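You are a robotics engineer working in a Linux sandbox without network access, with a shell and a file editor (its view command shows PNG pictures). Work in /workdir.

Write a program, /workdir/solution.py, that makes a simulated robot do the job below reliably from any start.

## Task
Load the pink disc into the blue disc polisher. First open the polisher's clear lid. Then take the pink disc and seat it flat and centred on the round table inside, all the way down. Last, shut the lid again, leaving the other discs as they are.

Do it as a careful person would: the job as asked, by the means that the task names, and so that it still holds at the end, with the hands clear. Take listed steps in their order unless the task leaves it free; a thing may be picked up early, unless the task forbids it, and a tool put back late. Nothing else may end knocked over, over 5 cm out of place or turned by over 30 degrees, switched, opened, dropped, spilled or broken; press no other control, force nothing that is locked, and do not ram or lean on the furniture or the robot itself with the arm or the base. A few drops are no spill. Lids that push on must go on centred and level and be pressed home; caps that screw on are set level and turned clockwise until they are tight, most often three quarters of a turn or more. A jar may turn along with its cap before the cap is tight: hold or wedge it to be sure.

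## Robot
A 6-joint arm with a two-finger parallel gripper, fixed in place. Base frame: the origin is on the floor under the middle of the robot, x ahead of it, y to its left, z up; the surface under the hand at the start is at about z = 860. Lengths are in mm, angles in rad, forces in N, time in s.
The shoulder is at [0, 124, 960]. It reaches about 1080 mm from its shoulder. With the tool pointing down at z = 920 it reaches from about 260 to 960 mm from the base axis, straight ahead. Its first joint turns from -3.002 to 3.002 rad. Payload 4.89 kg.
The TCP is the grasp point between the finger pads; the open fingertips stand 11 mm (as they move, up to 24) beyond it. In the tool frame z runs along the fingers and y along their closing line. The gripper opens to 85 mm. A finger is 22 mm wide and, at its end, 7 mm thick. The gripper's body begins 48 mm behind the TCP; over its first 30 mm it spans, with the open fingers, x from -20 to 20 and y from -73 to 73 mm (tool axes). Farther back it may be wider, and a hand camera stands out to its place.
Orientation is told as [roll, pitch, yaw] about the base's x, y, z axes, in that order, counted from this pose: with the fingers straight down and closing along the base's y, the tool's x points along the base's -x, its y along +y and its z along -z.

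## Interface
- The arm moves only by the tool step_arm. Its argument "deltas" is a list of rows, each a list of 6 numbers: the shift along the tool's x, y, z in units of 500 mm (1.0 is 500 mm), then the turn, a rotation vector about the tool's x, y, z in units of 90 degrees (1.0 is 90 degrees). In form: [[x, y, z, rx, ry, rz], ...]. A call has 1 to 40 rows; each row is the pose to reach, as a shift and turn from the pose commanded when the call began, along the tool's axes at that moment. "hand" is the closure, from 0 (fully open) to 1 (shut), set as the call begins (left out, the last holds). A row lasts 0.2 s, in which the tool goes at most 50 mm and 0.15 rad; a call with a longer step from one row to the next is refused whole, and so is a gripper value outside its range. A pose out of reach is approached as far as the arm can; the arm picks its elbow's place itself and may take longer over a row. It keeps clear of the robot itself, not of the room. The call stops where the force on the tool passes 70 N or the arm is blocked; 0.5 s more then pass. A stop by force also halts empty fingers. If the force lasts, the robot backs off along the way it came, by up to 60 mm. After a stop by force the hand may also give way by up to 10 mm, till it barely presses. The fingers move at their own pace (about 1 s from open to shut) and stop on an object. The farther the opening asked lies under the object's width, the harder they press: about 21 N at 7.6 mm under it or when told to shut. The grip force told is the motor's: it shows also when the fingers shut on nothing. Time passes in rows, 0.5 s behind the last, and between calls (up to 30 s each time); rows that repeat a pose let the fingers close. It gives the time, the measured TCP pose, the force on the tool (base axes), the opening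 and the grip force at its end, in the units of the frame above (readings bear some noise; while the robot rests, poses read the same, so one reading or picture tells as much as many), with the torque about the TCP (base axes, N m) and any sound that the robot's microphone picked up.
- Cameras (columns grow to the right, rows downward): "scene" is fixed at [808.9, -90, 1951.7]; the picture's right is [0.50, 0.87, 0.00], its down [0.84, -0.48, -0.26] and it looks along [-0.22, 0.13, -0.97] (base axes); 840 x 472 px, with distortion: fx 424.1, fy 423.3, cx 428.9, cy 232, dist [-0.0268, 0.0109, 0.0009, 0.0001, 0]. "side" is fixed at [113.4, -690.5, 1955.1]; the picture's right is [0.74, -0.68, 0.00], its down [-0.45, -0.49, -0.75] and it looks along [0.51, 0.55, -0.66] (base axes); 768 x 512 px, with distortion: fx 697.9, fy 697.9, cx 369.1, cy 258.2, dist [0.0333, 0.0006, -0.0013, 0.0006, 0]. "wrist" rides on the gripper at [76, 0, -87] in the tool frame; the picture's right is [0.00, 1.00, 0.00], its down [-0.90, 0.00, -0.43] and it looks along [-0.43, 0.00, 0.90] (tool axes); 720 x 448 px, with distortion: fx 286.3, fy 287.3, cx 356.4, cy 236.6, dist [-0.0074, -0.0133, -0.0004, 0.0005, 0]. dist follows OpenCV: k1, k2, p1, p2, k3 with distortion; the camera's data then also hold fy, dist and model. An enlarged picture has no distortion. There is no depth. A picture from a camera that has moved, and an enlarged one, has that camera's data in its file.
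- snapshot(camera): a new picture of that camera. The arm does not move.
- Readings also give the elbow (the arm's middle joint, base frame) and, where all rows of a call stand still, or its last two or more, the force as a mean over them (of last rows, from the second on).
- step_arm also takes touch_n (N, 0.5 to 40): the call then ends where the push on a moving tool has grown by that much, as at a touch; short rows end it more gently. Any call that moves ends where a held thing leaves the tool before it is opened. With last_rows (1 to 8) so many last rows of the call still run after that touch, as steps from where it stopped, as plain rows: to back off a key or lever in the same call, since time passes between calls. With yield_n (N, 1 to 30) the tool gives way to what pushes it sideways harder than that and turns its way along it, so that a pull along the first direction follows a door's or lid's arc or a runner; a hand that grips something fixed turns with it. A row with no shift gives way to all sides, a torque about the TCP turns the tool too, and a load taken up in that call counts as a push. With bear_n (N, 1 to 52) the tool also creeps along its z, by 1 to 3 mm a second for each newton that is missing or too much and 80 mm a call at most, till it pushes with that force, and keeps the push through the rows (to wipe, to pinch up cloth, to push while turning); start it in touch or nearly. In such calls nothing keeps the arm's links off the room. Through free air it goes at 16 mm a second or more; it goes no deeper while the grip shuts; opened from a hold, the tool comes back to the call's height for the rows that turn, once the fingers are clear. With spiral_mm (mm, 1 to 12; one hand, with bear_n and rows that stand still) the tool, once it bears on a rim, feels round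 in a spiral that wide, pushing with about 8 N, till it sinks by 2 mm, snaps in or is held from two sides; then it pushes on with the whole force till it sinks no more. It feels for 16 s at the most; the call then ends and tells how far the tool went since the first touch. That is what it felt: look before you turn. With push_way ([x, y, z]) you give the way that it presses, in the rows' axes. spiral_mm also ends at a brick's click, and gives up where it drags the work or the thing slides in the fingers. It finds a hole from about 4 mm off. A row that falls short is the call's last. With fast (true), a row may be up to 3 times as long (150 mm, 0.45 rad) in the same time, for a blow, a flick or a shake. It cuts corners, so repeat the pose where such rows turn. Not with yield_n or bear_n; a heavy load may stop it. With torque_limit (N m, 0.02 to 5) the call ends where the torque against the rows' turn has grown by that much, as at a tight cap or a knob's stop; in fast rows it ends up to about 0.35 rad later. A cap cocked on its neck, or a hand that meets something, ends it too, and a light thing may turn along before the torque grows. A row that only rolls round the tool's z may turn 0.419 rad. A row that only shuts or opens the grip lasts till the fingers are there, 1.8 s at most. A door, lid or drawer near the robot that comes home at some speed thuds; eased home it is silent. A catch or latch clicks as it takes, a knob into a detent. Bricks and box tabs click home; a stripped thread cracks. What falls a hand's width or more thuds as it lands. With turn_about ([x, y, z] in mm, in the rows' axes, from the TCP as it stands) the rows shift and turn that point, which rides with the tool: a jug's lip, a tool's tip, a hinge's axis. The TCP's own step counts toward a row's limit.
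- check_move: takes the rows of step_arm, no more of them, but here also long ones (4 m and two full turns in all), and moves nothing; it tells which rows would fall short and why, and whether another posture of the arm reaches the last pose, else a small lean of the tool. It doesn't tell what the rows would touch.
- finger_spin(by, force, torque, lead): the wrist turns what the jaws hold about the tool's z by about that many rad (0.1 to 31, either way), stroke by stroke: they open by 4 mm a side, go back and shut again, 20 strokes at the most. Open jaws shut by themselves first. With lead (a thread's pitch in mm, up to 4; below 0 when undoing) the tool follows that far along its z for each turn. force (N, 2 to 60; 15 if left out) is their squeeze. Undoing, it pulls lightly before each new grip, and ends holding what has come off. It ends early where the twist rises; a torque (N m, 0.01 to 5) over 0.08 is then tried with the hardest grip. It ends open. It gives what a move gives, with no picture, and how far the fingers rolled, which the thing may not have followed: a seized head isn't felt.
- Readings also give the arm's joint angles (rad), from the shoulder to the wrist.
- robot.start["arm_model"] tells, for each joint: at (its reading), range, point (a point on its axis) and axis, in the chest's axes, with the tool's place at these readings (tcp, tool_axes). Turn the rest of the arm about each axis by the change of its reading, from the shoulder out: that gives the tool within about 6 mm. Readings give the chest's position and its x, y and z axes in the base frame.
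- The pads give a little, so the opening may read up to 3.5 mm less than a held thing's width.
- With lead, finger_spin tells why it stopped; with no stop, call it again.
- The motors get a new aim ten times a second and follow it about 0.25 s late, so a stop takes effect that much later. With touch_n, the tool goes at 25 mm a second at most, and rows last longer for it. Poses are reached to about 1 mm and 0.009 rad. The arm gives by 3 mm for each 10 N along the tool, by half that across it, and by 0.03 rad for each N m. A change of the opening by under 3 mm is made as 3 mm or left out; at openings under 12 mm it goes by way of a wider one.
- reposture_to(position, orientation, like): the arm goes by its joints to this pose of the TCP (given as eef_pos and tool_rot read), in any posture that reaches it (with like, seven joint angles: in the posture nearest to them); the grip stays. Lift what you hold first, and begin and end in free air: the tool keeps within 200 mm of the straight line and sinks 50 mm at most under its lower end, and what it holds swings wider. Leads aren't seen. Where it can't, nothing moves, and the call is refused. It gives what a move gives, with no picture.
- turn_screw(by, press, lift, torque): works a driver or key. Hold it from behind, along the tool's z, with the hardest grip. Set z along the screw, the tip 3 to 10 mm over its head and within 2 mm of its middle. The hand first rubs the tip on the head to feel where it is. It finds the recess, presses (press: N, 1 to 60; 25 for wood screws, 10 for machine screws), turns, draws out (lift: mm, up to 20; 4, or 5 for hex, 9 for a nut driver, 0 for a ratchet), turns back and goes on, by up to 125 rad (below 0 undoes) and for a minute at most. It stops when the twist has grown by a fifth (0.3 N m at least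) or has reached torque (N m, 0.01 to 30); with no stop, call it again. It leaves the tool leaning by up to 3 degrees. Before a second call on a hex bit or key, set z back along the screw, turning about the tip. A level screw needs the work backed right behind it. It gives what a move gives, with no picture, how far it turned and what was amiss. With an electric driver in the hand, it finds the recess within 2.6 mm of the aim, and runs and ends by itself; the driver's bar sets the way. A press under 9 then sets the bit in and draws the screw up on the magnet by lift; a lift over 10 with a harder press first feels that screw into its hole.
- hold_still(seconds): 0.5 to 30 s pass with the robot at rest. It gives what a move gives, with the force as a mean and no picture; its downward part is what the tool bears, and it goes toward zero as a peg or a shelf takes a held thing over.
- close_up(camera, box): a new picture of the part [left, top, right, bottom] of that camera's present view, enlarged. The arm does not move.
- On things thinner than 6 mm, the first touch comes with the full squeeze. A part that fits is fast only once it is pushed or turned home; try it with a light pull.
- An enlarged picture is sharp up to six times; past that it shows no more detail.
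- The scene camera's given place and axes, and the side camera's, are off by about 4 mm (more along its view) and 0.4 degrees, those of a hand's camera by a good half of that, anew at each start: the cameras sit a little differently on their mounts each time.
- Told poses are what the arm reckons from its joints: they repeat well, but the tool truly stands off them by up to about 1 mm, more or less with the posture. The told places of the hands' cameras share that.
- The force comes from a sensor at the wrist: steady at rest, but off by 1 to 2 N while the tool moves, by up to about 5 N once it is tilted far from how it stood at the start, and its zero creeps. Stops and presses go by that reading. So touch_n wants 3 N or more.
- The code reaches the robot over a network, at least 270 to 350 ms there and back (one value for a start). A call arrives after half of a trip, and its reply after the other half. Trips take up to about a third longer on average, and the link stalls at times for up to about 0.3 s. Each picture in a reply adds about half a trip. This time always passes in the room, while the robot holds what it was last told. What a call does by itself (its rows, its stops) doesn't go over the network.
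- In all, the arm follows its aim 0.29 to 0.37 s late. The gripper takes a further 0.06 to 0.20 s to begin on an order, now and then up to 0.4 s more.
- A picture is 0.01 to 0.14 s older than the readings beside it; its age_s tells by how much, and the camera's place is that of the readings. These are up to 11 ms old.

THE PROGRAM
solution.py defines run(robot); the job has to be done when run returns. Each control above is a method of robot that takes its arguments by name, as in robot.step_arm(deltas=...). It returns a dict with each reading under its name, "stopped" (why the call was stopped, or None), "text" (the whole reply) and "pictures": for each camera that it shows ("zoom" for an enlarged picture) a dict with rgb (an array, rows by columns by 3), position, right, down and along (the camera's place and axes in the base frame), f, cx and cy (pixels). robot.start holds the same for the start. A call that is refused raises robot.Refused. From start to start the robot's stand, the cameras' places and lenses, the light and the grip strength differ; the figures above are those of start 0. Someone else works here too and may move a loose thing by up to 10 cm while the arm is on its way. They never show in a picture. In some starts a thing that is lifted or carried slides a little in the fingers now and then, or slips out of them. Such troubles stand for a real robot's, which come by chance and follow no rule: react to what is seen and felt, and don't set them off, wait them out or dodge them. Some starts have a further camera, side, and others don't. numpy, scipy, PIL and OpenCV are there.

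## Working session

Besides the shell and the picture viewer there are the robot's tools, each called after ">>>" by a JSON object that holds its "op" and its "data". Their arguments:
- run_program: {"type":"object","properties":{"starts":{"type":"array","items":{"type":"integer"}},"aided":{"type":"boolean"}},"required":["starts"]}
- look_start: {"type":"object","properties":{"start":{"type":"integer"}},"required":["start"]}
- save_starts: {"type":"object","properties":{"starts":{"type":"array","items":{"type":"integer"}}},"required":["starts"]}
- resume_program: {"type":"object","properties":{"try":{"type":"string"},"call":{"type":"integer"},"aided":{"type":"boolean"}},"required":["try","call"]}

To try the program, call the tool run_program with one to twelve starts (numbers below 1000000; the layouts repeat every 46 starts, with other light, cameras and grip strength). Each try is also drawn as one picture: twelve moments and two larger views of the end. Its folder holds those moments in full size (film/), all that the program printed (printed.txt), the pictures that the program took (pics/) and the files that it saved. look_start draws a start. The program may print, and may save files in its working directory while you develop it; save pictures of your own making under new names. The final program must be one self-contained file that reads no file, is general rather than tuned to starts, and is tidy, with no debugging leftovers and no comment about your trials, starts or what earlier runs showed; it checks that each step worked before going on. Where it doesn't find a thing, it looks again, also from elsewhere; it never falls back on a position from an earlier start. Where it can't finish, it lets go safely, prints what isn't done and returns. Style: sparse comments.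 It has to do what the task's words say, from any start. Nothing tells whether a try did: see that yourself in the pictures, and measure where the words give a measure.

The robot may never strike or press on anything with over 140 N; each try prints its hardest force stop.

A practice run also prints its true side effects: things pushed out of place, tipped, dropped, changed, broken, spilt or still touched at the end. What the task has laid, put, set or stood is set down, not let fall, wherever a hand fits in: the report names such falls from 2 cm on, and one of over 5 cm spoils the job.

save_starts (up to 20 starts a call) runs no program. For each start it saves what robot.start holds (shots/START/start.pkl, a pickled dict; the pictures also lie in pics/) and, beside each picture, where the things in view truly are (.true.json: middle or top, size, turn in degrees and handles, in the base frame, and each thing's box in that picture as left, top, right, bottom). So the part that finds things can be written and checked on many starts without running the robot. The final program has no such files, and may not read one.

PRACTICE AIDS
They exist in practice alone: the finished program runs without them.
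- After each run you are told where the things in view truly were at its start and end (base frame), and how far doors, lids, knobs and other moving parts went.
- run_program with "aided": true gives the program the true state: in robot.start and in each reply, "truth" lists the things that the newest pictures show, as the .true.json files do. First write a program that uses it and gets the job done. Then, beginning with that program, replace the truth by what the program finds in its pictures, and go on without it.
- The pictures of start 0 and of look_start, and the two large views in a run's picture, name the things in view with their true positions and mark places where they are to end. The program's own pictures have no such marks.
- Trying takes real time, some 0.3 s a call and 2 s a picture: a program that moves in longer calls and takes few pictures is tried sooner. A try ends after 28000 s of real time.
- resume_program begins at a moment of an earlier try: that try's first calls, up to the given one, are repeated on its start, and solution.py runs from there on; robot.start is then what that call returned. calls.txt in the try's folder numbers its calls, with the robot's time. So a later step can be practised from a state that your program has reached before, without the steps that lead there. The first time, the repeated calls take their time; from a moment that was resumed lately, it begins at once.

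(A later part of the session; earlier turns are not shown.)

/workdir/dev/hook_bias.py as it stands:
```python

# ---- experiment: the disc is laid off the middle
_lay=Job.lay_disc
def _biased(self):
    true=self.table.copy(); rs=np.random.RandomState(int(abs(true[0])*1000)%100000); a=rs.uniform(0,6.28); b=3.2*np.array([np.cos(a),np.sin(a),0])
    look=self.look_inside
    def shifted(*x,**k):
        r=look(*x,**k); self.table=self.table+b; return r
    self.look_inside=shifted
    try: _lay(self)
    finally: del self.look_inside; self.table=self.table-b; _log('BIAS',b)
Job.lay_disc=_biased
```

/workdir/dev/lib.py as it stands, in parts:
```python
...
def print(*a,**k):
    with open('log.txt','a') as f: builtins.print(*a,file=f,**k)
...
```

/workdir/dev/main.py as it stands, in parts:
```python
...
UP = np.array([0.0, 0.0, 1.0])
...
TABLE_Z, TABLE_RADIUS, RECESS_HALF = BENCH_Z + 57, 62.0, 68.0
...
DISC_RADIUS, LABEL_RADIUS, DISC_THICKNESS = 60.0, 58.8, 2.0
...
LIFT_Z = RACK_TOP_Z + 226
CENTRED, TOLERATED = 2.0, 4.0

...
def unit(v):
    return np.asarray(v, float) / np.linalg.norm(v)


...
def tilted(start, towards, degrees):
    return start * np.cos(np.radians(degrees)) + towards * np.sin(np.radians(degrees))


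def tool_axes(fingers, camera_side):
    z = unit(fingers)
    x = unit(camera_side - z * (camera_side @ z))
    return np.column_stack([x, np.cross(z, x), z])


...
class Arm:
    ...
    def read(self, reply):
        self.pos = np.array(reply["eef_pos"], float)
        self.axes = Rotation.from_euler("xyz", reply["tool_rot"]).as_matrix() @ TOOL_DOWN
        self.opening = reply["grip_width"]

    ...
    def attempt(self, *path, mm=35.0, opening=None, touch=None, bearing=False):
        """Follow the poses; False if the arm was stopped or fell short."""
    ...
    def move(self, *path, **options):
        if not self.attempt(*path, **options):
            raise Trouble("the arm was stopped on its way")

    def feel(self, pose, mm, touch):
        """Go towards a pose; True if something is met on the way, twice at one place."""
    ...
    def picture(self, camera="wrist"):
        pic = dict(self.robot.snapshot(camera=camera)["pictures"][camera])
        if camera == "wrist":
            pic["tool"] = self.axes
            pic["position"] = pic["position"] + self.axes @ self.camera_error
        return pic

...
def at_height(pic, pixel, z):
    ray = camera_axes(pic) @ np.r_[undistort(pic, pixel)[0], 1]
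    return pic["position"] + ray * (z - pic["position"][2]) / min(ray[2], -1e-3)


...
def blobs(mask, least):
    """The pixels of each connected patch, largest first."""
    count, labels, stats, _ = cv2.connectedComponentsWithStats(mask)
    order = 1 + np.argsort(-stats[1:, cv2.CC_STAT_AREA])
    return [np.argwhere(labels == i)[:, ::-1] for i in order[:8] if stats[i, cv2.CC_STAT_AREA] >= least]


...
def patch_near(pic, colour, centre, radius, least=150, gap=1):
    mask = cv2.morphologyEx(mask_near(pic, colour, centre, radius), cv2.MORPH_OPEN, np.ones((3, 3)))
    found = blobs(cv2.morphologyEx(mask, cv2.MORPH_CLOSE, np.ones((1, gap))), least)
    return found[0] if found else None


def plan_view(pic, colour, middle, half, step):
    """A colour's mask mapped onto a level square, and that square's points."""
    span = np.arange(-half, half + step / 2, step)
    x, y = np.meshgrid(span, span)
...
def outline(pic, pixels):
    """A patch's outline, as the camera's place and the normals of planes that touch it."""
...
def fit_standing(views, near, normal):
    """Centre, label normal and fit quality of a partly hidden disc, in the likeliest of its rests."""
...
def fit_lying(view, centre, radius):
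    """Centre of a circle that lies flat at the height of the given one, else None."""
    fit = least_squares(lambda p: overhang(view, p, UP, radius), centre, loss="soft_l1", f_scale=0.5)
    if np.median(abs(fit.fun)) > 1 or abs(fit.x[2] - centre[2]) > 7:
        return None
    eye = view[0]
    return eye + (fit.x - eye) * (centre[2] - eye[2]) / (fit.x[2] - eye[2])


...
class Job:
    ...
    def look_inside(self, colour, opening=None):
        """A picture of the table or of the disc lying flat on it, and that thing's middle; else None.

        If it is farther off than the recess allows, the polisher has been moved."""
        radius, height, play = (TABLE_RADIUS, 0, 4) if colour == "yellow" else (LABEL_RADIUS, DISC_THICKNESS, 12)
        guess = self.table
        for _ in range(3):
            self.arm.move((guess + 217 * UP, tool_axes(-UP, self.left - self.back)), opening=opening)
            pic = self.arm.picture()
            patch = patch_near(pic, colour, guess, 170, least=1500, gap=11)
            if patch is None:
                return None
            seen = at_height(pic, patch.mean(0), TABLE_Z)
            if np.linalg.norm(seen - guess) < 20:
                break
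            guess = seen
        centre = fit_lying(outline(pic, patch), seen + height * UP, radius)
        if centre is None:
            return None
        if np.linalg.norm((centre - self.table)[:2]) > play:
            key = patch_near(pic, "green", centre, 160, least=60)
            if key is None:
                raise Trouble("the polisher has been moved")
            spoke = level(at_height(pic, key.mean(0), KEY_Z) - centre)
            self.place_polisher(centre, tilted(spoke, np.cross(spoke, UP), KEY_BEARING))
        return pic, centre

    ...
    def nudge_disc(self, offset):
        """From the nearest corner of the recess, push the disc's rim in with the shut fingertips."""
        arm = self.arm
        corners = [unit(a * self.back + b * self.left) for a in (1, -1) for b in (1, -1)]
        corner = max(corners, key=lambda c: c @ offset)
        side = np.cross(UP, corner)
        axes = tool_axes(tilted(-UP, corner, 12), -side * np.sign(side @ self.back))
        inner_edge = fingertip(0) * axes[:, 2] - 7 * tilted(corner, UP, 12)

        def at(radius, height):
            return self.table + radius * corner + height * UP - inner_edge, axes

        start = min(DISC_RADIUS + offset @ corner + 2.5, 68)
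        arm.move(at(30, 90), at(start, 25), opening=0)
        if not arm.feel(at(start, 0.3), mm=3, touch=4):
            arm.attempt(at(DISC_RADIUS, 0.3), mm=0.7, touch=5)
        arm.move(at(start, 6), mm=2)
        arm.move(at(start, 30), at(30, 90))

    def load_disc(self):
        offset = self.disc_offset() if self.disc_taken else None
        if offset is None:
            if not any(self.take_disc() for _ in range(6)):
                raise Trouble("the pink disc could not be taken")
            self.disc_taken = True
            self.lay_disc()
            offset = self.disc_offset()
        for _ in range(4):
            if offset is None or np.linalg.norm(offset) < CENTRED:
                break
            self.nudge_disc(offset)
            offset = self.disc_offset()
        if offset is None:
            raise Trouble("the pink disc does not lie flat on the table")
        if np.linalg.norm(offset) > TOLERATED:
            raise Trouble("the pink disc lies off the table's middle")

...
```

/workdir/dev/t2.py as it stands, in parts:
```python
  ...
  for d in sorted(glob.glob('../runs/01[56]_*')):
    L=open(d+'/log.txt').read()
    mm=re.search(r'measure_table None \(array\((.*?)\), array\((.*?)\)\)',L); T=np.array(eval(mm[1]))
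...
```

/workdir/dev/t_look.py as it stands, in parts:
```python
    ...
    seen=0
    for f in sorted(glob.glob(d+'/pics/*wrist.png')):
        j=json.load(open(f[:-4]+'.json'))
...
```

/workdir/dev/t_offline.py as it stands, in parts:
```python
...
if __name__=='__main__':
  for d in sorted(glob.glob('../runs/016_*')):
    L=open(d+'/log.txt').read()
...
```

```bash
cd /workdir/dev; cat > t_floor.py <<'E'
import json,sys,glob,re
exec(open('main.py').read())
def load(f):
    j=json.load(open(f[:-4]+'.json')); p={k:(np.array(v) if isinstance(v,list) else v) for k,v in j.items()}
    p['rgb']=cv2.imread(f)[...,::-1].copy(); return p
np.set_printoptions(precision=1,suppress=True,linewidth=200)
def lit(pic,patch):
    r=pic['rgb'][patch[:,1],patch[:,0]].max(1).astype(float); return patch[r>0.3*np.percentile(r,80)]
for d in sorted(glob.glob('../runs/016_*')+glob.glob('../runs/022*')):
    L=open(d+'/log.txt').read(); t=re.search(r'truth \[\(\[(.*?)\]',L); T=np.array(eval(t[1]),float)
    W=T-[83,-313,9]; res=[]
    for f in sorted(glob.glob(d+'/pics/*wrist.png'))[:10]:
        pic=load(f); e=pic['position']
        if np.linalg.norm(e-T)<330:
            patch=patch_near(pic,'pink',T,150)
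            if patch is None: continue
            a=fit_standing([outline(pic,patch)],T,unit([-1,-1,0])); p2=lit(pic,patch); b=fit_standing([outline(pic,p2)],T,unit([-1,-1,0]))
            res.append('P %.2f d%.1f q%.2f/%.2f'%(len(p2)/len(patch),np.linalg.norm(a[0]-b[0]),a[2],b[2]))
        else:
            patch=patch_near(pic,'yellow',W,110,3000,11)
            if patch is None: continue
            p2=lit(pic,patch); a=fit_lying(outline(pic,patch),W,62); b=fit_lying(outline(pic,p2),W,62)
            res.append('Y %.2f %s'%(len(p2)/len(patch),'%.1f'%np.linalg.norm(a-b) if a is not None and b is not None else (a is None,b is None)))
    print(d[8:],' | '.join(res))
E
python3 t_floor.py
```

```text
016_start15 Y 0.98 0.3 | Y 0.99 0.4 | P 1.00 d0.0 q0.88/0.88 | P 1.00 d0.3 q0.97/0.97 | Y 0.98 0.0
016_start19 Y 0.98 0.2 | Y 0.99 0.4 | P 1.00 d0.0 q0.92/0.92 | P 1.00 d0.0 q0.97/0.97 | Y 0.98 0.4
016_start20 Y 0.98 0.2 | Y 0.99 0.4 | P 1.00 d0.0 q0.92/0.92 | P 1.00 d0.0 q0.98/0.98 | Y 0.99 0.4
016_start21 Y 0.98 0.1 | Y 0.99 0.4 | P 1.00 d0.0 q0.90/0.90 | P 1.00 d0.0 q0.97/0.97 | Y 0.98 0.6
016_start22 Y 0.98 0.2 | Y 0.99 0.3 | P 1.00 d0.0 q0.92/0.92 | P 1.00 d0.0 q0.55/0.55 | Y 0.98 0.3
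016_start23 Y 0.97 0.0 | Y 0.98 0.6 | P 1.00 d0.0 q0.90/0.90 | P 1.00 d0.0 q0.97/0.97 | Y 0.99 (True, False)
016_start24 Y 0.98 0.1 | Y 0.99 0.5 | P 1.00 d0.0 q0.88/0.88 | P 1.00 d0.0 q0.97/0.97 | Y 0.98 0.6
016_start25 Y 0.98 0.2 | Y 0.99 0.4 | P 1.00 d0.2 q0.90/0.90 | P 1.00 d0.0 q0.97/0.97 | Y 0.98 0.4
016_start26 Y 0.98 0.1 | Y 0.99 0.3 | P 1.00 d0.0 q0.92/0.92 | P 1.00 d0.0 q0.97/0.97 | Y 0.98 0.4
016_start27 Y 0.97 0.3 | Y 0.99 0.4 | P 1.00 d0.0 q0.92/0.92 | P 1.00 d0.0 q0.53/0.53 | Y 0.98 0.4
016_start28 Y 0.98 0.3 | Y 0.99 0.4 | P 1.00 d0.0 q0.92/0.92 | P 1.00 d0.0 q0.98/0.98 | Y 0.99 0.3
016_start29 Y 0.98 0.1 | Y 0.99 0.4 | P 0.99 d0.0 q0.88/0.88 | P 1.00 d0.0 q0.97/0.97 | Y 0.99 0.3
022_start33 Y 0.97 0.1 | Y 0.99 0.5 | P 1.00 d0.0 q0.92/0.92 | P 1.00 d0.0 q0.97/0.97 | Y 0.98 0.4
022_start35 Y 0.98 0.0 | Y 0.99 0.5 | P 1.00 d0.0 q0.90/0.90 | P 1.00 d0.0 q0.97/0.97 | Y 0.98 (True, False)
022_start36 Y 0.98 0.2 | Y 0.99 0.4 | P 1.00 d0.0 q0.90/0.90 | P 1.00 d0.0 q0.98/0.98
022_start37 Y 0.98 0.2 | Y 0.99 0.4
022_start38 Y 0.98 0.2 | Y 0.99 0.4 | P 1.00 d0.0 q0.90/0.90 | P 1.00 d0.0 q0.97/0.97 | Y 0.98 0.3
022_start39 Y 0.98 0.2 | Y 0.99 0.4 | P 1.00 d0.1 q0.90/0.90 | P 1.00 d0.0 q0.97/0.97 | Y 0.98 0.5
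```

```bash
cd /workdir/dev; python3 - <<'E'
s=open('main.py').read()
def rep(a,b,n=1):
    global s
    assert s.count(a)==n,(a,s.count(a))
    s=s.replace(a,b)
def block(start,end,new):
    global s
    i=s.index(start); j=s.index(end,i)
    s=s[:i]+new+s[j:]
rep('''    found = blobs(cv2.morphologyEx(mask, cv2.MORPH_CLOSE, np.ones((1, gap))), least)
    return found[0] if found else None
''','''    found = blobs(cv2.morphologyEx(mask, cv2.MORPH_CLOSE, np.ones((1, gap))), least)
    if not found:
        return None
    # Leave out the dim glow that a coloured thing throws on its surroundings.
    brightness = pic["rgb"][found[0][:, 1], found[0][:, 0]].max(1)
    return found[0][brightness > 0.3 * np.percentile(brightness, 80)]
''')
rep("abs(fit.x[2] - centre[2]) > 7","abs(fit.x[2] - centre[2]) > 11")
rep("CENTRED, TOLERATED = 2.0, 4.0","CENTRED, TOLERATED = 2.3, 4.0")
block('''        guess = self.table
        for _ in range(3):
            self.arm.move((guess + 217''','''        if np.linalg.norm((centre - self.table)[:2]) > play:''','''        guess, corner = self.table, self.left - self.back
        for side in (corner, corner, -self.back, self.left):
            self.arm.move((guess + 217 * UP, tool_axes(-UP, side)), opening=opening)
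            pic = self.arm.picture()
            patch = patch_near(pic, colour, guess, 170, least=1500, gap=11)
            if patch is None:
                continue
            seen = at_height(pic, patch.mean(0), TABLE_Z)
            centre = fit_lying(outline(pic, patch), seen + height * UP, radius)
            if np.linalg.norm(seen - guess) > 20:
                guess = seen
            elif centre is not None:
                break
        else:
            return None
''')
rep("axes = tool_axes(tilted(-UP, corner, 12), -side","axes = tool_axes(tilted(-UP, corner, 20), -side")
rep("7 * tilted(corner, UP, 12)","7 * tilted(corner, UP, 20)")
block('''        start = min(DISC_RADIUS + offset @ corner + 2.5, 68)''','''    def load_disc''','''        start = min(DISC_RADIUS + offset @ corner + 4, 69)
        arm.move(at(30, 90), at(start, 25), opening=0)
        arm.feel(at(start, -2), mm=3, touch=4)
        arm.attempt(at(DISC_RADIUS, -2), mm=0.7, touch=5)
        arm.move(at(start, 2), mm=2)
        arm.move(at(start, 30), at(30, 90))

''')
rep("push the disc's rim in with the shut fingertips.","push the disc in until the shut fingers meet the table's rim.")
open('main.py','w').write(s)
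E
cat main.py hook.py hook_bias.py > ../solution.py
```

```text
(no output)
```

>>> {"op": "run_program", "data": {"starts": [33,35,38,39,40], "aided": true}}

```text
start 33: the program ran to its end; ended at 188 s after 91 calls; force stops 0; side effects: none; picture: runs/026_start33/film.png
truly, at the start (base frame, mm): disc polisher lid middle [782.0, 118.0, 940.0], turned to -0.0 degrees (shut 0.0, open 100.0); disc middle [868.0, -193.0, 926.0], turned -45.0 degrees; disc polisher well top [785.0, 120.0, 917.0], turned -45.0 degrees; disc middle [804.0, -256.0, 926.0], turned -45.0 degrees
truly, at the end (base frame, mm): disc polisher lid middle [782.0, 118.0, 940.0], turned to -0.0 degrees (shut 0.0, open 100.0); disc middle [786.0, 122.0, 918.0], turned 171.0 degrees; disc polisher well top [785.0, 120.0, 917.0], turned -45.0 degrees; disc polisher repair key middle [673.0, 79.0, 939.0], slid to -0.0 (shut 0.0, open 3.0); disc polisher clean key middle [744.0, 9.0, 939.0], slid to -0.0 (shut 0.0, open 3.0); disc copier verify key middle [542.0, 216.0, 1037.0], slid to -0.0 (shut 0.0, open 3.0); disc polisher middle [771.0, 106.0, 897.0], turned -45.0 degrees; disc polisher table middle [785.0, 120.0, 914.0], turned to -10.5 degrees (shut 0.0, open 360.0); disc copier copy key middle [485.0, 273.0, 1037.0], slid to -0.0 (shut 0.0, open 3.0); disc copier upper tray middle [552.0, 283.0, 968.0], slid to 0.0 (shut 0.0, open 150.0); disc middle [836.0, -225.0, 926.0], turned -45.0 degrees; disc middle [804.0, -256.0, 926.0], turned -45.0 degrees; disc copier middle [601.0, 332.0, 980.0], turned -45.0 degrees; disc copier lower tray middle [552.0, 283.0, 898.0], slid to 0.0 (shut 0.0, open 150.0); disc middle [900.0, -161.0, 926.0], turned -45.0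 degrees; disc middle [931.0, -129.0, 926.0], turned -45.0 degrees
truly, parts that move: disc polisher lid turns from 0 (shut) to 100 (open) degrees: -0 at the start, -0 to 96.8 on the way, -0 at the end; disc polisher repair key slides from 0 (shut) to 3 (open) mm: -0 at the start, -0 to -0 on the way, -0 at the end; disc copier verify key slides from 0 (shut) to 3 (open) mm: -0 at the start, -0 to -0 on the way, -0 at the end; disc polisher clean key slides from 0 (shut) to 3 (open) mm: -0 at the start, -0 to -0 on the way, -0 at the end; disc copier upper tray slides from 0 (shut) to 150 (open) mm: 0 at the start, 0 to 0 on the way, 0 at the end; disc copier copy key slides from 0 (shut) to 3 (open) mm: -0 at the start, -0 to -0 on the way, -0 at the end; disc copier lower tray slides from 0 (shut) to 150 (open) mm: 0 at the start, 0 to 0 on the way, 0 at the end; disc polisher table turns from 0 (shut) to 360 (open) degrees: -0 at the start, -11.1 to -0 on the way, -10.5 at the end

start 35: the program ran to its end; ended at 156 s after 73 calls; force stops 0; side effects: none; picture: runs/026_start35/film.png
truly, at the start (base frame, mm): disc polisher lid middle [747.0, 153.0, 940.0], turned to -0.0 degrees (shut 0.0, open 100.0); disc middle [832.0, -158.0, 926.0], turned -45.0 degrees; disc polisher well top [750.0, 156.0, 917.0], turned -45.0 degrees; disc copier copy key middle [450.0, 308.0, 1037.0], slid to -0.0 (shut 0.0, open 3.0); slide scanner scan key middle [271.0, 486.0, 974.0], slid to -0.0 (shut 0.0, open 3.0); disc copier verify key middle [506.0, 252.0, 1037.0], slid to -0.0 (shut 0.0, open 3.0); reel recorder take-up reel middle [151.0, 678.0, 1130.0], turned to 0.0 degrees (shut 0.0, open 360.0); slide scanner film switch middle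 [274.0, 418.0, 894.0], turned to -0.0 degrees (shut 0.0, open 40.0); photo slide middle [153.0, 407.0, 891.0], turned -45.0 degrees; photo slide middle [130.0, 385.0, 891.0], turned -45.0 degrees; photo slide middle [175.0, 430.0, 891.0], turned -45.0 degrees; photo slide middle [107.0, 362.0, 891.0], turned -45.0 degrees; slide scanner middle [311.0, 495.0, 915.0], turned -45.0 degrees; disc copier upper tray middle [516.0, 318.0, 968.0], slid to 0.0 (shut 0.0, open 150.0)
truly, at the end (base frame, mm): disc polisher lid middle [747.0, 153.0, 940.0], turned to -0.0 degrees (shut 0.0, open 100.0); disc middle [750.0, 154.0, 918.0], turned -179.0 degrees; disc polisher well top [750.0, 156.0, 917.0], turned -45.0 degrees; disc polisher repair key middle [638.0, 115.0, 939.0], slid to -0.0 (shut 0.0, open 3.0); disc polisher clean key middle [709.0, 44.0, 939.0], slid to -0.0 (shut 0.0, open 3.0); disc copier verify key middle [506.0, 252.0, 1037.0], slid to -0.0 (shut 0.0, open 3.0); disc polisher middle [735.0, 141.0, 897.0], turned -45.0 degrees; disc polisher table middle [750.0, 156.0, 914.0], turned to -0.6 degrees (shut 0.0, open 360.0); disc copier copy key middle [450.0, 308.0, 1037.0], slid to -0.0 (shut 0.0, open 3.0); disc copier upper tray middle [516.0, 318.0, 968.0], slid to 0.0 (shut 0.0, open 150.0); disc middle [801.0, -189.0, 926.0], turned -45.0 degrees; disc middle [769.0, -221.0, 926.0], turned -45.0 degrees; disc copier middle [566.0, 368.0, 980.0], turned -45.0 degrees; disc copier lower tray middle [516.0, 318.0, 898.0], slid to 0.0 (shut 0.0, open 150.0); disc middle [864.0, -126.0, 926.0], turned -45.0 degrees; disc middle [896.0, -94.0, 926.0], turned -45.0 degrees
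truly, parts that move: disc polisher lid turns from 0 (shut) to 100 (open) degrees: -0 at the start, -0 to 97.1 on the way, -0 at the end; disc copier copy key slides from 0 (shut) to 3 (open) mm: -0 at the start, -0 to -0 on the way, -0 at the end; slide scanner scan key slides from 0 (shut) to 3 (open) mm: -0 at the start, -0 to -0 on the way, -0 at the end; disc copier verify key slides from 0 (shut) to 3 (open) mm: -0 at the start, -0 to -0 on the way, -0 at the end; reel recorder take-up reel turns from 0 (shut) to 360 (open) degrees: 0 at the start, 0 to 0 on the way, 0 at the end; slide scanner film switch turns from 0 (shut) to 40 (open) degrees: -0 at the start, -0 to -0 on the way, -0 at the end; disc copier upper tray slides from 0 (shut) to 150 (open) mm: 0 at the start, 0 to 0 on the way, 0 at the end; disc polisher repair key slides from 0 (shut) to 3 (open) mm: -0 at the start, -0 to -0 on the way, -0 at the end

start 38: the program ran to its end; ended at 155 s after 73 calls; force stops 0; side effects: none; picture: runs/026_start38/film.png
truly, at the start (base frame, mm): disc polisher lid middle [747.0, 153.0, 940.0], turned to -0.0 degrees (shut 0.0, open 100.0); disc middle [832.0, -157.0, 926.0], turned -45.0 degrees; disc polisher well top [750.0, 156.0, 917.0], turned -45.0 degrees; disc copier copy key middle [450.0, 308.0, 1037.0], slid to -0.0 (shut 0.0, open 3.0); disc copier verify key middle [506.0, 252.0, 1037.0], slid to -0.0 (shut 0.0, open 3.0); disc copier upper tray middle [516.0, 318.0, 968.0], slid to 0.0 (shut 0.0, open 150.0); slide scanner scan key middle [271.0, 486.0, 974.0], slid to -0.0 (shut 0.0, open 3.0); disc copier middle [566.0, 368.0, 980.0], turned -45.0 degrees; slide scanner film switch middle [274.0, 418.0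, 894.0], turned to -0.0 degrees (shut 0.0, open 40.0); disc copier lower tray middle [516.0, 318.0, 898.0], slid to 0.0 (shut 0.0, open 150.0); slide scanner middle [311.0, 495.0, 915.0], turned -45.0 degrees; photo slide middle [153.0, 407.0, 891.0], turned -45.0 degrees; photo slide middle [130.0, 385.0, 891.0], turned -45.0 degrees; photo slide middle [175.0, 430.0, 891.0], turned -45.0 degrees; photo slide middle [107.0, 362.0, 891.0], turned -45.0 degrees
truly, at the end (base frame, mm): disc polisher lid middle [747.0, 153.0, 940.0], turned to -0.0 degrees (shut 0.0, open 100.0); disc middle [750.0, 155.0, 918.0], turned 180.0 degrees; disc polisher well top [749.0, 156.0, 917.0], turned -45.0 degrees; disc polisher repair key middle [638.0, 115.0, 939.0], slid to -0.0 (shut 0.0, open 3.0); disc polisher clean key middle [709.0, 44.0, 939.0], slid to -0.0 (shut 0.0, open 3.0); disc copier verify key middle [506.0, 252.0, 1037.0], slid to -0.0 (shut 0.0, open 3.0); disc polisher middle [735.0, 142.0, 897.0], turned -45.0 degrees; disc polisher table middle [749.0, 156.0, 914.0], turned to -1.1 degrees (shut 0.0, open 360.0); disc copier copy key middle [450.0, 308.0, 1037.0], slid to -0.0 (shut 0.0, open 3.0); disc copier upper tray middle [516.0, 318.0, 968.0], slid to 0.0 (shut 0.0, open 150.0); disc middle [801.0, -189.0, 926.0], turned -45.0 degrees; disc middle [769.0, -221.0, 926.0], turned -45.0 degrees; disc copier middle [566.0, 368.0, 980.0], turned -45.0 degrees; disc copier lower tray middle [516.0, 318.0, 898.0], slid to 0.0 (shut 0.0, open 150.0); disc middle [864.0, -126.0, 926.0], turned -45.0 degrees; disc middle [896.0, -94.0, 926.0], turned -45.0 degrees
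truly, parts that move: disc polisher lid turns from 0 (shut) to 100 (open) degrees: -0 at the start, -0 to 96.8 on the way, -0 at the end; disc copier copy key slides from 0 (shut) to 3 (open) mm: -0 at the start, -0 to -0 on the way, -0 at the end; disc copier verify key slides from 0 (shut) to 3 (open) mm: -0 at the start, -0 to -0 on the way, -0 at the end; disc copier upper tray slides from 0 (shut) to 150 (open) mm: 0 at the start, 0 to 0 on the way, 0 at the end; slide scanner scan key slides from 0 (shut) to 3 (open) mm: -0 at the start, -0 to -0 on the way, -0 at the end; slide scanner film switch turns from 0 (shut) to 40 (open) degrees: -0 at the start, -0 to -0 on the way, -0 at the end; disc copier lower tray slides from 0 (shut) to 150 (open) mm: 0 at the start, 0 to 0 on the way, 0 at the end; disc polisher repair key slides from 0 (shut) to 3 (open) mm: -0 at the start, -0 to -0 on the way, -0 at the end

start 39: the program ran to its end; ended at 170 s after 73 calls; force stops 0; side effects: none; picture: runs/026_start39/film.png
truly, at the start (base frame, mm): disc polisher lid middle [712.0, 118.0, 940.0], turned to -0.0 degrees (shut 0.0, open 100.0); disc middle [797.0, -193.0, 926.0], turned -45.0 degrees; disc polisher well top [714.0, 120.0, 917.0], turned -45.0 degrees; disc copier copy key middle [414.0, 273.0, 1037.0], slid to -0.0 (shut 0.0, open 3.0); slide scanner scan key middle [235.0, 450.0, 974.0], slid to -0.0 (shut 0.0, open 3.0); disc copier verify key middle [471.0, 216.0, 1037.0], slid to -0.0 (shut 0.0, open 3.0); disc copier upper tray middle [481.0, 283.0, 968.0], slid to 0.0 (shut 0.0, open 150.0); disc copier middle [530.0, 332.0, 980.0], turned -45.0 degrees; slide scanner middle [276.0, 460.0, 915.0], turned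 -45.0 degrees; slide scanner film switch middle [239.0, 383.0, 894.0], turned to -0.0 degrees (shut 0.0, open 40.0); reel recorder take-up reel middle [115.0, 643.0, 1130.0], turned to 0.0 degrees (shut 0.0, open 360.0); disc copier lower tray middle [481.0, 283.0, 898.0], slid to 0.0 (shut 0.0, open 150.0); photo slide middle [140.0, 395.0, 891.0], turned -45.0 degrees; photo slide middle [117.0, 372.0, 891.0], turned -45.0 degrees; photo slide middle [95.0, 349.0, 891.0], turned -45.0 degrees; slide holder middle [106.0, 361.0, 870.0], turned -45.0 degrees
truly, at the end (base frame, mm): disc polisher lid middle [712.0, 118.0, 940.0], turned to -0.0 degrees (shut 0.0, open 100.0); disc middle [713.0, 120.0, 918.0], turned -180.0 degrees; disc polisher well top [714.0, 120.0, 917.0], turned -45.0 degrees; disc polisher repair key middle [603.0, 79.0, 939.0], slid to -0.0 (shut 0.0, open 3.0); disc polisher clean key middle [673.0, 9.0, 939.0], slid to -0.0 (shut 0.0, open 3.0); disc copier verify key middle [471.0, 216.0, 1037.0], slid to -0.0 (shut 0.0, open 3.0); disc polisher middle [700.0, 106.0, 897.0], turned -45.0 degrees; disc polisher table middle [714.0, 120.0, 914.0], turned to -0.3 degrees (shut 0.0, open 360.0); disc copier copy key middle [414.0, 273.0, 1037.0], slid to -0.0 (shut 0.0, open 3.0); disc copier upper tray middle [481.0, 283.0, 968.0], slid to 0.0 (shut 0.0, open 150.0); disc middle [765.0, -225.0, 926.0], turned -45.0 degrees; disc middle [734.0, -256.0, 926.0], turned -45.0 degrees; disc copier middle [530.0, 332.0, 980.0], turned -45.0 degrees; disc copier lower tray middle [481.0, 283.0, 898.0], slid to 0.0 (shut 0.0, open 150.0); disc middle [829.0, -161.0, 926.0], turned -45.0 degrees; disc middle [861.0, -129.0, 926.0], turned -45.0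 degrees
truly, parts that move: disc polisher lid turns from 0 (shut) to 100 (open) degrees: -0 at the start, -0 to 97 on the way, -0 at the end; disc copier copy key slides from 0 (shut) to 3 (open) mm: -0 at the start, -0 to -0 on the way, -0 at the end; slide scanner scan key slides from 0 (shut) to 3 (open) mm: -0 at the start, -0 to -0 on the way, -0 at the end; disc copier verify key slides from 0 (shut) to 3 (open) mm: -0 at the start, -0 to -0 on the way, -0 at the end; disc copier upper tray slides from 0 (shut) to 150 (open) mm: 0 at the start, 0 to 0 on the way, 0 at the end; slide scanner film switch turns from 0 (shut) to 40 (open) degrees: -0 at the start, -0 to -0 on the way, -0 at the end; reel recorder take-up reel turns from 0 (shut) to 360 (open) degrees: 0 at the start, 0 to 0 on the way, 0 at the end; disc copier lower tray slides from 0 (shut) to 150 (open) mm: 0 at the start, 0 to 0 on the way, 0 at the end

start 40: the program ran to its end; ended at 159 s after 77 calls; force stops 0; side effects: none; picture: runs/026_start40/film.png
truly, at the start (base frame, mm): disc polisher lid middle [747.0, 153.0, 940.0], turned to -0.0 degrees (shut 0.0, open 100.0); disc middle [832.0, -157.0, 926.0], turned -45.0 degrees; disc polisher well top [750.0, 156.0, 917.0], turned -45.0 degrees; disc copier verify key middle [506.0, 252.0, 1037.0], slid to -0.0 (shut 0.0, open 3.0); disc copier copy key middle [450.0, 308.0, 1037.0], slid to -0.0 (shut 0.0, open 3.0); disc copier upper tray middle [516.0, 318.0, 968.0], slid to 0.0 (shut 0.0, open 150.0)
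truly, at the end (base frame, mm): disc polisher lid middle [747.0, 153.0, 940.0], turned to -0.0 degrees (shut 0.0, open 100.0); disc middle [748.0, 155.0, 918.0], turned 180.0 degrees; disc polisher well top [749.0, 156.0, 917.0], turned -45.0 degrees; disc polisher repair key middle [638.0, 115.0, 939.0], slid to -0.0 (shut 0.0, open 3.0); disc polisher clean key middle [709.0, 44.0, 939.0], slid to -0.0 (shut 0.0, open 3.0); disc copier verify key middle [506.0, 252.0, 1037.0], slid to -0.0 (shut 0.0, open 3.0); disc polisher middle [735.0, 142.0, 897.0], turned -45.0 degrees; disc polisher table middle [749.0, 156.0, 914.0], turned to -0.3 degrees (shut 0.0, open 360.0); disc copier copy key middle [450.0, 308.0, 1037.0], slid to -0.0 (shut 0.0, open 3.0); disc copier upper tray middle [516.0, 318.0, 968.0], slid to 0.0 (shut 0.0, open 150.0); disc middle [801.0, -189.0, 926.0], turned -45.0 degrees; disc middle [769.0, -221.0, 926.0], turned -45.0 degrees; disc copier middle [566.0, 368.0, 980.0], turned -45.0 degrees; disc middle [864.0, -126.0, 926.0], turned -45.0 degrees; disc copier lower tray middle [516.0, 318.0, 898.0], slid to 0.0 (shut 0.0, open 150.0); disc middle [896.0, -94.0, 926.0], turned -45.0 degrees
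truly, parts that move: disc polisher lid turns from 0 (shut) to 100 (open) degrees: -0 at the start, -0 to 97.2 on the way, -0 at the end; disc copier verify key slides from 0 (shut) to 3 (open) mm: -0 at the start, -0 to -0 on the way, -0 at the end; disc copier copy key slides from 0 (shut) to 3 (open) mm: -0 at the start, -0 to -0 on the way, -0 at the end; disc copier upper tray slides from 0 (shut) to 150 (open) mm: 0 at the start, 0 to 0 on the way, 0 at the end; disc polisher repair key slides from 0 (shut) to 3 (open) mm: -0 at the start, -0 to -0 on the way, -0 at the end; disc polisher clean key slides from 0 (shut) to 3 (open) mm: -0 at the start, -0 to -0 on the way, -0 at the end; disc copier lower tray slides from 0 (shut) to 150 (open) mm: 0 at the start, 0 to 0 on the way, 0 at the end; disc polisher table turns from 0 (shut) to 360 (open) degrees: -0 at the start, -0.4 to -0 on the way, -0.3 at the end
```

```bash
cd /workdir; for d in runs/026_*; do echo == $d; cat $d/printed.txt; grep -h -E "nudge_disc.*stopped|disc_offset|BIAS|Trouble|measure_table None|grip_disc.*stopped|draw_disc (T|F)|take_bar.*stopped|turn_lid None" $d/log.txt | cut -c1-150; done
```

```text
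== runs/026_start33
   >> turn_lid None 96.65770267522633
   >> measure_table None (array([784.6, 119.7, 917. ]), array([ 2.6,  1.9, -2.3]))
   >> draw_disc True 
BIAS [2.8 1.5 0. ]
55 disc_offset truth [([792.0, 122.0, 918.0], 0, 171.0)] [96.2]
   >> disc_offset [4.  0.5 0. ] 
58 nudge_disc 120.4 [845.  119.7 942.1] f [-0.6 -1.1  3.2] w 0.0 q6 -1.588 stopped in row 12: the force on the tool changed by as much as was ask 
63 disc_offset truth [([792.0, 122.0, 918.0], 0, 171.0)] [96.2]
   >> disc_offset [4.1 0.8 0. ] 
71 disc_offset truth [([786.0, 122.0, 918.0], 0, 171.0)] [96.3]
   >> disc_offset [1.4 1.9 0. ] 
79 disc_offset truth [([786.0, 122.0, 918.0], 0, 171.0)] [96.3]
   >> disc_offset [1.5 1.6 0. ] 
   >> turn_lid None 0
== runs/026_start35
   >> turn_lid None 96.96489369073755
   >> measure_table None (array([749.8, 154.9, 917. ]), array([-0.3, -1.5,  2.3]))
   >> draw_disc True 
BIAS [ 2.6 -1.9  0. ]
53 disc_offset truth [([750.0, 153.0, 918.0], 0, -179.0)] [96.5]
   >> disc_offset [ 0.9 -3.7  0. ] 
61 disc_offset truth [([750.0, 154.0, 918.0], 0, -179.0)] [96.5]
   >> disc_offset [ 1.1 -1.9  0. ] 
   >> turn_lid None 0
== runs/026_start38
   >> turn_lid None 96.47794039118935
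   >> measure_table None (array([748.7, 155.1, 917. ]), array([-1.5, -0.3,  1.4]))
   >> draw_disc True 
BIAS [ 3.1 -0.8  0. ]
53 disc_offset truth [([750.0, 153.0, 918.0], 0, 180.0)] [96.0]
   >> disc_offset [ 0.2 -3.5  0. ] 
61 disc_offset truth [([750.0, 155.0, 918.0], 0, 180.0)] [96.0]
   >> disc_offset [ 0.1 -1.4  0. ] 
   >> turn_lid None 0
== runs/026_start39
   >> turn_lid None 96.81450301994585
   >> measure_table None (array([713.3, 120.2, 917. ]), array([-2.4, -0.5,  3.9]))
   >> draw_disc True 
BIAS [-3.2  0.1  0. ]
53 disc_offset truth [([709.0, 120.0, 918.0], 0, -180.0)] [96.6]
   >> disc_offset [-5.  -1.1  0. ] 
61 disc_offset truth [([713.0, 120.0, 918.0], 0, -180.0)] [96.7]
   >> disc_offset [-1.5 -1.1  0. ] 
   >> turn_lid None 0
== runs/026_start40
   >> turn_lid None 96.77749577743921
   >> measure_table None (array([750. , 155.2, 917. ]), array([-1.6, -0.9, -2.9]))
   >> draw_disc True 
BIAS [-3.1 -0.6  0. ]
57 disc_offset truth [([747.0, 155.0, 918.0], 0, 180.0)] [96.7]
   >> disc_offset [-2.6 -1.5  0. ] 
60 nudge_disc 123.5 [690.6 155.5 941.6] f [-0.9  0.6  4.1] w 0.0 q6 -1.538 stopped in row 11: the force on the tool changed by as much as was ask 
65 disc_offset truth [([748.0, 155.0, 918.0], 0, 180.0)] [96.8]
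   >> disc_offset [-1.4 -1.5  0. ] 
   >> turn_lid None 0
```

```bash
cd /workdir; sed -n '/grasp_lean 15/,/BIAS/p' runs/026_start33/log.txt | cut -c1-140 | tail -28; grep -E "lay_disc.*stopped|look_inside truth" runs/022_start36/log.txt | head -3 | cut -c1-120
```

```text
   >> fit_standing (array([ 867.6, -193.4,  924.9]), array([-0.7, -0.7, -0. ]), np.float64(0.9)) 
32 grasp_lean would fall short: row 6 (row 6: joint 3 at its end (1 is at the shoulder); short by 32.0 mm and 0.0 rad; no clear posture reac
   >> grasp_lean 15.0 
34 locate_disc 64.7 [ 808.6 -181.8 1033.6] f [ 0.3 -0.8 -0.6] w 24.4 q6 -2.749  
35 locate_disc truth [([868.0, -193.0, 926.0], 93, -45.0)] [96.1]
   >> fit_standing (array([ 867.7, -193.2,  923.7]), array([-0.7, -0.7, -0. ]), np.float64(0.9416666666666667)) 
36 grip_disc 66.5 [ 861.2 -183.7 1039.2] f [ 0.2 -0.6 -0.7] w 24.4 q6 -2.726  
37 grip_disc 70.4 [ 861.6 -184.1  964.2] f [-0.1 -0.4  0.3] w 24.4 q6 -2.717  
38 grip_disc 72.0 [ 861.6 -184.   964.1] f [ 0.1 -0.5  0. ] w 1.6 q6 -2.717  
   >> grip_disc True 
39 draw_disc 73.9 [ 862.  -184.1 1014.6] f [ 0.5 -0.2 -1. ] w 1.6 q6 -2.717  
40 draw_disc 75.8 [ 861.3 -183.5 1125.2] f [ 0.5 -0.6 -0.8] w 1.6 q6 -2.717  
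   >> draw_disc True 
41 look_inside 80.7 [ 783.4  119.6 1133.8] f [ 0.5  0.1 -0.1] w 1.6 q6 -0.028  
42 look_inside truth [([784.0, 119.0, 1094.0], 90, -180.0)] [96.1]
   >> fit_lying [784.5 119.9 917. ] 
43 lay_disc 82.7 [ 786.7  130.8 1065.3] f [ 0.1  0.2 -0.4] w 1.6 q6 -0.003  
44 lay_disc 88.9 [ 787.2  131.  1016.4] f [0.4 0.  0.6] w 1.6 q6 -0.005 stopped in row 27: the force on the tool changed by as much as was a
45 lay_disc 90.4 [ 787.2  131.  1016.4] f [0.7 0.1 0.9] w 1.6 q6 -0.005 stopped in row 3: the force on the tool changed by as much as was as
46 lay_disc 93.7 [787.6 105.6 989.8] f [-1.3 -3.2  5.6] w 1.6 q6 -0.374  
47 lay_disc 95.8 [787.5 105.8 989.7] f [-1.   0.   1.5] w 8.1 q6 -0.374  
48 lay_disc 98.0 [ 787.3   85.3 1008.1] f [-0.5  0.5  0.4] w 8.1 q6 -0.417  
49 lay_disc 99.5 [ 787.3   85.4 1008.1] f [-0.5  0.5  0.4] w 32.0 q6 -0.417  
50 lay_disc 104.2 [787.4  68.4 947.2] f [-0.6  0.2  0.4] w 32.0 q6 -0.206  
51 lay_disc 105.7 [787.2  63.7 947.4] f [-0.3  0.4  0.7] w 32.0 q6 -0.213  
52 lay_disc 107.5 [ 787.9  121.3 1041.3] f [-0.3  0.7 -0.4] w 32.0 q6 -0.017  
   >> lay_disc None 
BIAS [2.8 1.5 0. ]
51 look_inside truth [([783.0, 120.0, 1093.0], 90, -180.0)] [96.5]
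53 lay_disc 106.1 [ 781.5  130.6 1016.1] f [-0.2 -0.5  1.2] w 1.4 q6 -0.007 stopped in row 27: the force on the tool cha
54 lay_disc 107.6 [ 781.4  130.6 1016.1] f [-0.3 -0.4  1.1] w 1.4 q6 -0.007 stopped in row 3: the force on the tool chan
```

```bash
cd /workdir; for d in runs/016_* runs/019_start3[05] runs/022_* runs/026_*; do echo "$(basename $d) $(grep -A1 -E 'lay_disc.*stopped' $d/log.txt | grep -v stopped | grep lay_disc | head -1| cut -d' ' -f4-14 | cut -c1-50) | $(grep -E 'lay_disc.* w (7\.[5-9]|8\.[0-5])' $d/log.txt | head -1 | grep -o 'f \[[^]]*\]') | $(grep BIAS $d/log.txt) | $(grep '>> disc_offset' $d/log.txt | head -1)"; done
```

```text
016_start15 [ 749.    43.1 1014.4] f [-0.7  1. | f [-0.3  0.9  1.2] |  |    >> disc_offset [-0.3  0.9  0. ] 
016_start19 [749.7 140.6 989.3] f [-0.3 -0.7  0.2] w 1.6 q6 | f [-0.7 -1.4  0.3] |  |    >> disc_offset [-0.3 -0.5  0. ] 
016_start20 [748.6  62.1 996.3] f [-3.  -0.4 -0.6] w 1.7 | f [-3.  -0.1 -0.8] |  |    >> disc_offset [-1.7 -0.9  0. ] 
016_start21 [782.7 172.3 991.5] f [-1.2 -2.4  0.5] w 1.6 q6 | f [-1.4 -2.2  0.8] |  |    >> disc_offset [-2.  -0.8  0. ] 
016_start22 [785.4 106.2 988.5] f [-0.2  1.2  0.7] w 1.5 | f [-0.1  1.4  1.1] |  |    >> disc_offset [ 0.8 -0.4  0. ] 
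016_start23 [712.3 104.2 989.7] f [-1.8  0.2  1.6] w 1.6 | f [-1.7  0.6  2. ] |  |    >> disc_offset [-2.4 -0.8  0. ] 
016_start24 [749.5 139.1 988.2] f [ 1.9  2.5 -0.4] w 1.6 | f [2.  2.3 0. ] |  |    >> disc_offset [-0.5 -0.8  0. ] 
016_start25 [750.2  70.4 988.6] f [ 1.2 -1.1  1.1] w | f [ 1.3 -0.9  1.6] |  |    >> disc_offset [ 0.3 -0.6  0. ] 
016_start26 [786.1 173.6 988.9] f [-0.7  2.2  0.8] w 1.5 | f [-0.7  1.9  1.1] |  |    >> disc_offset [ 1.5 -0.3  0. ] 
016_start27 [784.9 104.6 988. ] f [-0.1 -1.6  1.1] w 1.5 | f [ 0.2 -1.5  0.9] |  |    >> disc_offset [-0.5 -0.6  0. ] 
016_start28 [713.6 101.5 991.8] f [-0.2 -0.1 -0.5] w 1.5 q6 -0 | f [-0.3 -0.3 -0.5] |  |    >> disc_offset [-2.4 -1.3  0. ] 
016_start29 [749.4 132.3 996.6] f [ 0.   0.5 -0.7] w | f [ 0.   0.3 -0.5] |  |    >> disc_offset [-0.5 -1.1  0. ] 
019_start30 [783.9 100.9 992.9] f [-1.   1.2  1.5] w | f [-1.4  1.   2. ] |  |    >> disc_offset [-0.5 -2.1  0. ] 
019_start35 [748.7 138.7 989.6] f [1.4 0.9 1.6] w 1.6 q6 -0.34 | f [1.2 0.7 1.4] |  |    >> disc_offset [-3.  -2.2  0. ] 
022_start33 [ 784.1   81.9 1015.5] f [-0.9  0.3  | f [-1.  -0.2  1.2] | BIAS [-0.1  3.2  0. ] |    >> disc_offset [4.1 2.6 0. ] 
022_start35 [748.4 137.5 987.8] f [1.6 0.7 1.4] w 1.6 q6 -0.34 | f [1.5 0.6 1.6] | BIAS [-1.3 -2.9  0. ] |    >> disc_offset [-3.1 -4.5  0. ] 
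022_start36 [781.  105.5 988.4] f [-1.1  0.9  1.1] w | f [-1.2  1.1  1.4] | BIAS [-3.2 -0.4  0. ] |    >> disc_offset [-4.  -1.4  0. ] 
022_start37 [714.7 102.8 989.1] f [ 0.1 -1.  -1.7] w 1.6 | f [-0.4 -1.2 -1.6] | BIAS [-0.4 -3.2  0. ] |    >> disc_offset [ 0.5 -3.8  0. ] 
022_start38 [746.8 139.3 987.5] f [-0.4  2.   1.9] w | f [-0.4  2.   1.9] | BIAS [-2.6 -1.8  0. ] |    >> disc_offset [-5.4 -4.5  0. ] 
022_start39 [709.9 106.5 988.5] f [-0.9  3.   1. ] | f [-1.   2.9  0.9] | BIAS [-3.1  0.9  0. ] |    >> disc_offset [-5.6  0.2  0. ] 
026_start33 [787.6 105.6 989.8] f [-1.3 -3.2  5.6] w 1.6 q6 | f [-1.   0.   1.5] | BIAS [2.8 1.5 0. ] |    >> disc_offset [4.  0.5 0. ] 
026_start35 [751.7 137.6 989.4] f [1.4 0.4 1.3] w 1.6 q6 -0.33 | f [1.8 0.5 1.8] | BIAS [ 2.6 -1.9  0. ] |    >> disc_offset [ 0.9 -3.7  0. ] 
026_start38 [751.9 137.6 989.3] f [-0.1  2.2  1.2] w 1.7 | f [-0.6  1.9  1.6] | BIAS [ 3.1 -0.8  0. ] |    >> disc_offset [ 0.2 -3.5  0. ] 
026_start39 [710.7 103.7 990.4] f [-1.   2.   0.2] | f [-0.8  1.9  0.2] | BIAS [-3.2  0.1  0. ] |    >> disc_offset [-5.  -1.1  0. ] 
026_start40 [747.6 137.7 990.2] f [-0.2  1.  -0.1] w 1.6 | f [ 0.   0.4 -0.3] | BIAS [-3.1 -0.6  0. ] |    >> disc_offset [-2.6 -1.5  0. ] 
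```

```bash
cd /workdir; sed -n '/draw_disc True/,/BIAS/p' runs/022_start33/log.txt | cut -c1-220; grep -A2 -E "lay_disc.*stopped" runs/016_start15/log.txt | cut -c1-200; ls runs/026_start33/film
```

```text
   >> draw_disc True 
42 look_inside 82.2 [ 784.   120.2 1133.1] f [ 0.3  0.1 -0.4] w 1.6 q6 -0.023  
43 look_inside truth [([791.0, 120.0, 1056.0], 90, -180.0)] [96.2]
   >> fit_lying [783.7 119.  917. ] 
44 lay_disc 84.1 [ 785.   133.3 1064.8] f [-0.2  0.2 -0.1] w 1.6 q6 0.005  
45 lay_disc 86.4 [ 784.7  133.1 1054.2] f [0.2 0.1 0.7] w 1.6 q6 0.003 stopped in row 7: the force on the tool changed by as much as was aske 
46 lay_disc 87.8 [ 784.6  133.1 1054.2] f [0.5 0.1 0.5] w 1.6 q6 0.003 stopped in row 3: the force on the tool changed by as much as was aske 
47 lay_disc 91.2 [ 784.1   81.9 1015.5] f [-0.9  0.3  1.2] w 1.6 q6 -0.428  
48 lay_disc 92.9 [ 784.1   81.5 1015. ] f [-1.  -0.2  1.2] w 8.1 q6 -0.428  
49 lay_disc 94.0 [ 783.7   81.7 1014.1] f [-1.   0.   0.9] w 8.1 q6 -0.428  
50 lay_disc 95.5 [ 783.7   81.7 1014. ] f [-0.9  0.2  0.9] w 32.0 q6 -0.428  
51 lay_disc 100.5 [784.8  69.9 950.1] f [-0.2  0.   0.5] w 32.0 q6 -0.236  
52 lay_disc 101.6 [783.8  70.8 946.8] f [0.  0.3 0.3] w 32.0 q6 -0.199  
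53 lay_disc 103.1 [784.3  65.2 947.8] f [-0.3  0.5  0.5] w 32.0 q6 -0.208  
54 lay_disc 105.0 [ 784.   123.6 1042.2] f [ 0.5 -0.4 -0.1] w 32.0 q6 -0.017  
   >> lay_disc None 
BIAS [-0.1  3.2  0. ]
40 lay_disc 84.7 [ 748.7   94.1 1053.6] f [-0.2  0.3  2. ] w 2.0 q6 -0.061 stopped in row 5: the force on the tool changed by as much as was aske 
41 lay_disc 88.1 [ 749.    43.1 1014.4] f [-0.7  1.   1.1] w 2.0 q6 -0.511  
42 lay_disc 89.9 [ 748.9   43.1 1014.7] f [-0.3  0.9  1.2] w 8.1 q6 -0.51  
00_0s.png
01_12s.png
02_32s.png
03_47s.png
04_63s.png
05_76s.png
06_96s.png
07_110s.png
08_133s.png
09_150s.png
10_177s.png
11_188s.png
```

```bash
cd /workdir; for d in runs/01[2-9]_* runs/022_* runs/026_*; do grep -E 'lay_disc.*stopped' $d/log.txt 2>/dev/null| head -1 | python3 -c "
import sys,re
for l in sys.stdin:
    z=float(re.search(r'\[(.*?)\]',l)[1].split()[2]); print('$(basename $d)'[4:].replace('start',''),round(z-917-100),end='; ')"; done
```

```text
1 0; 10 0; 11 1; 12 -2; 13 0; 14 0; 16 1; 17 0; 18 3; 9 7; 15 37; 19 1; 20 10; 21 4; 22 -1; 23 0; 24 0; 25 0; 26 0; 27 -1; 28 4; 29 10; 30 5; 35 0; 33 37; 35 -2; 36 -1; 37 0; 38 -2; 39 0; 33 -1; 35 0; 38 2; 39 2; 40 2; 
```

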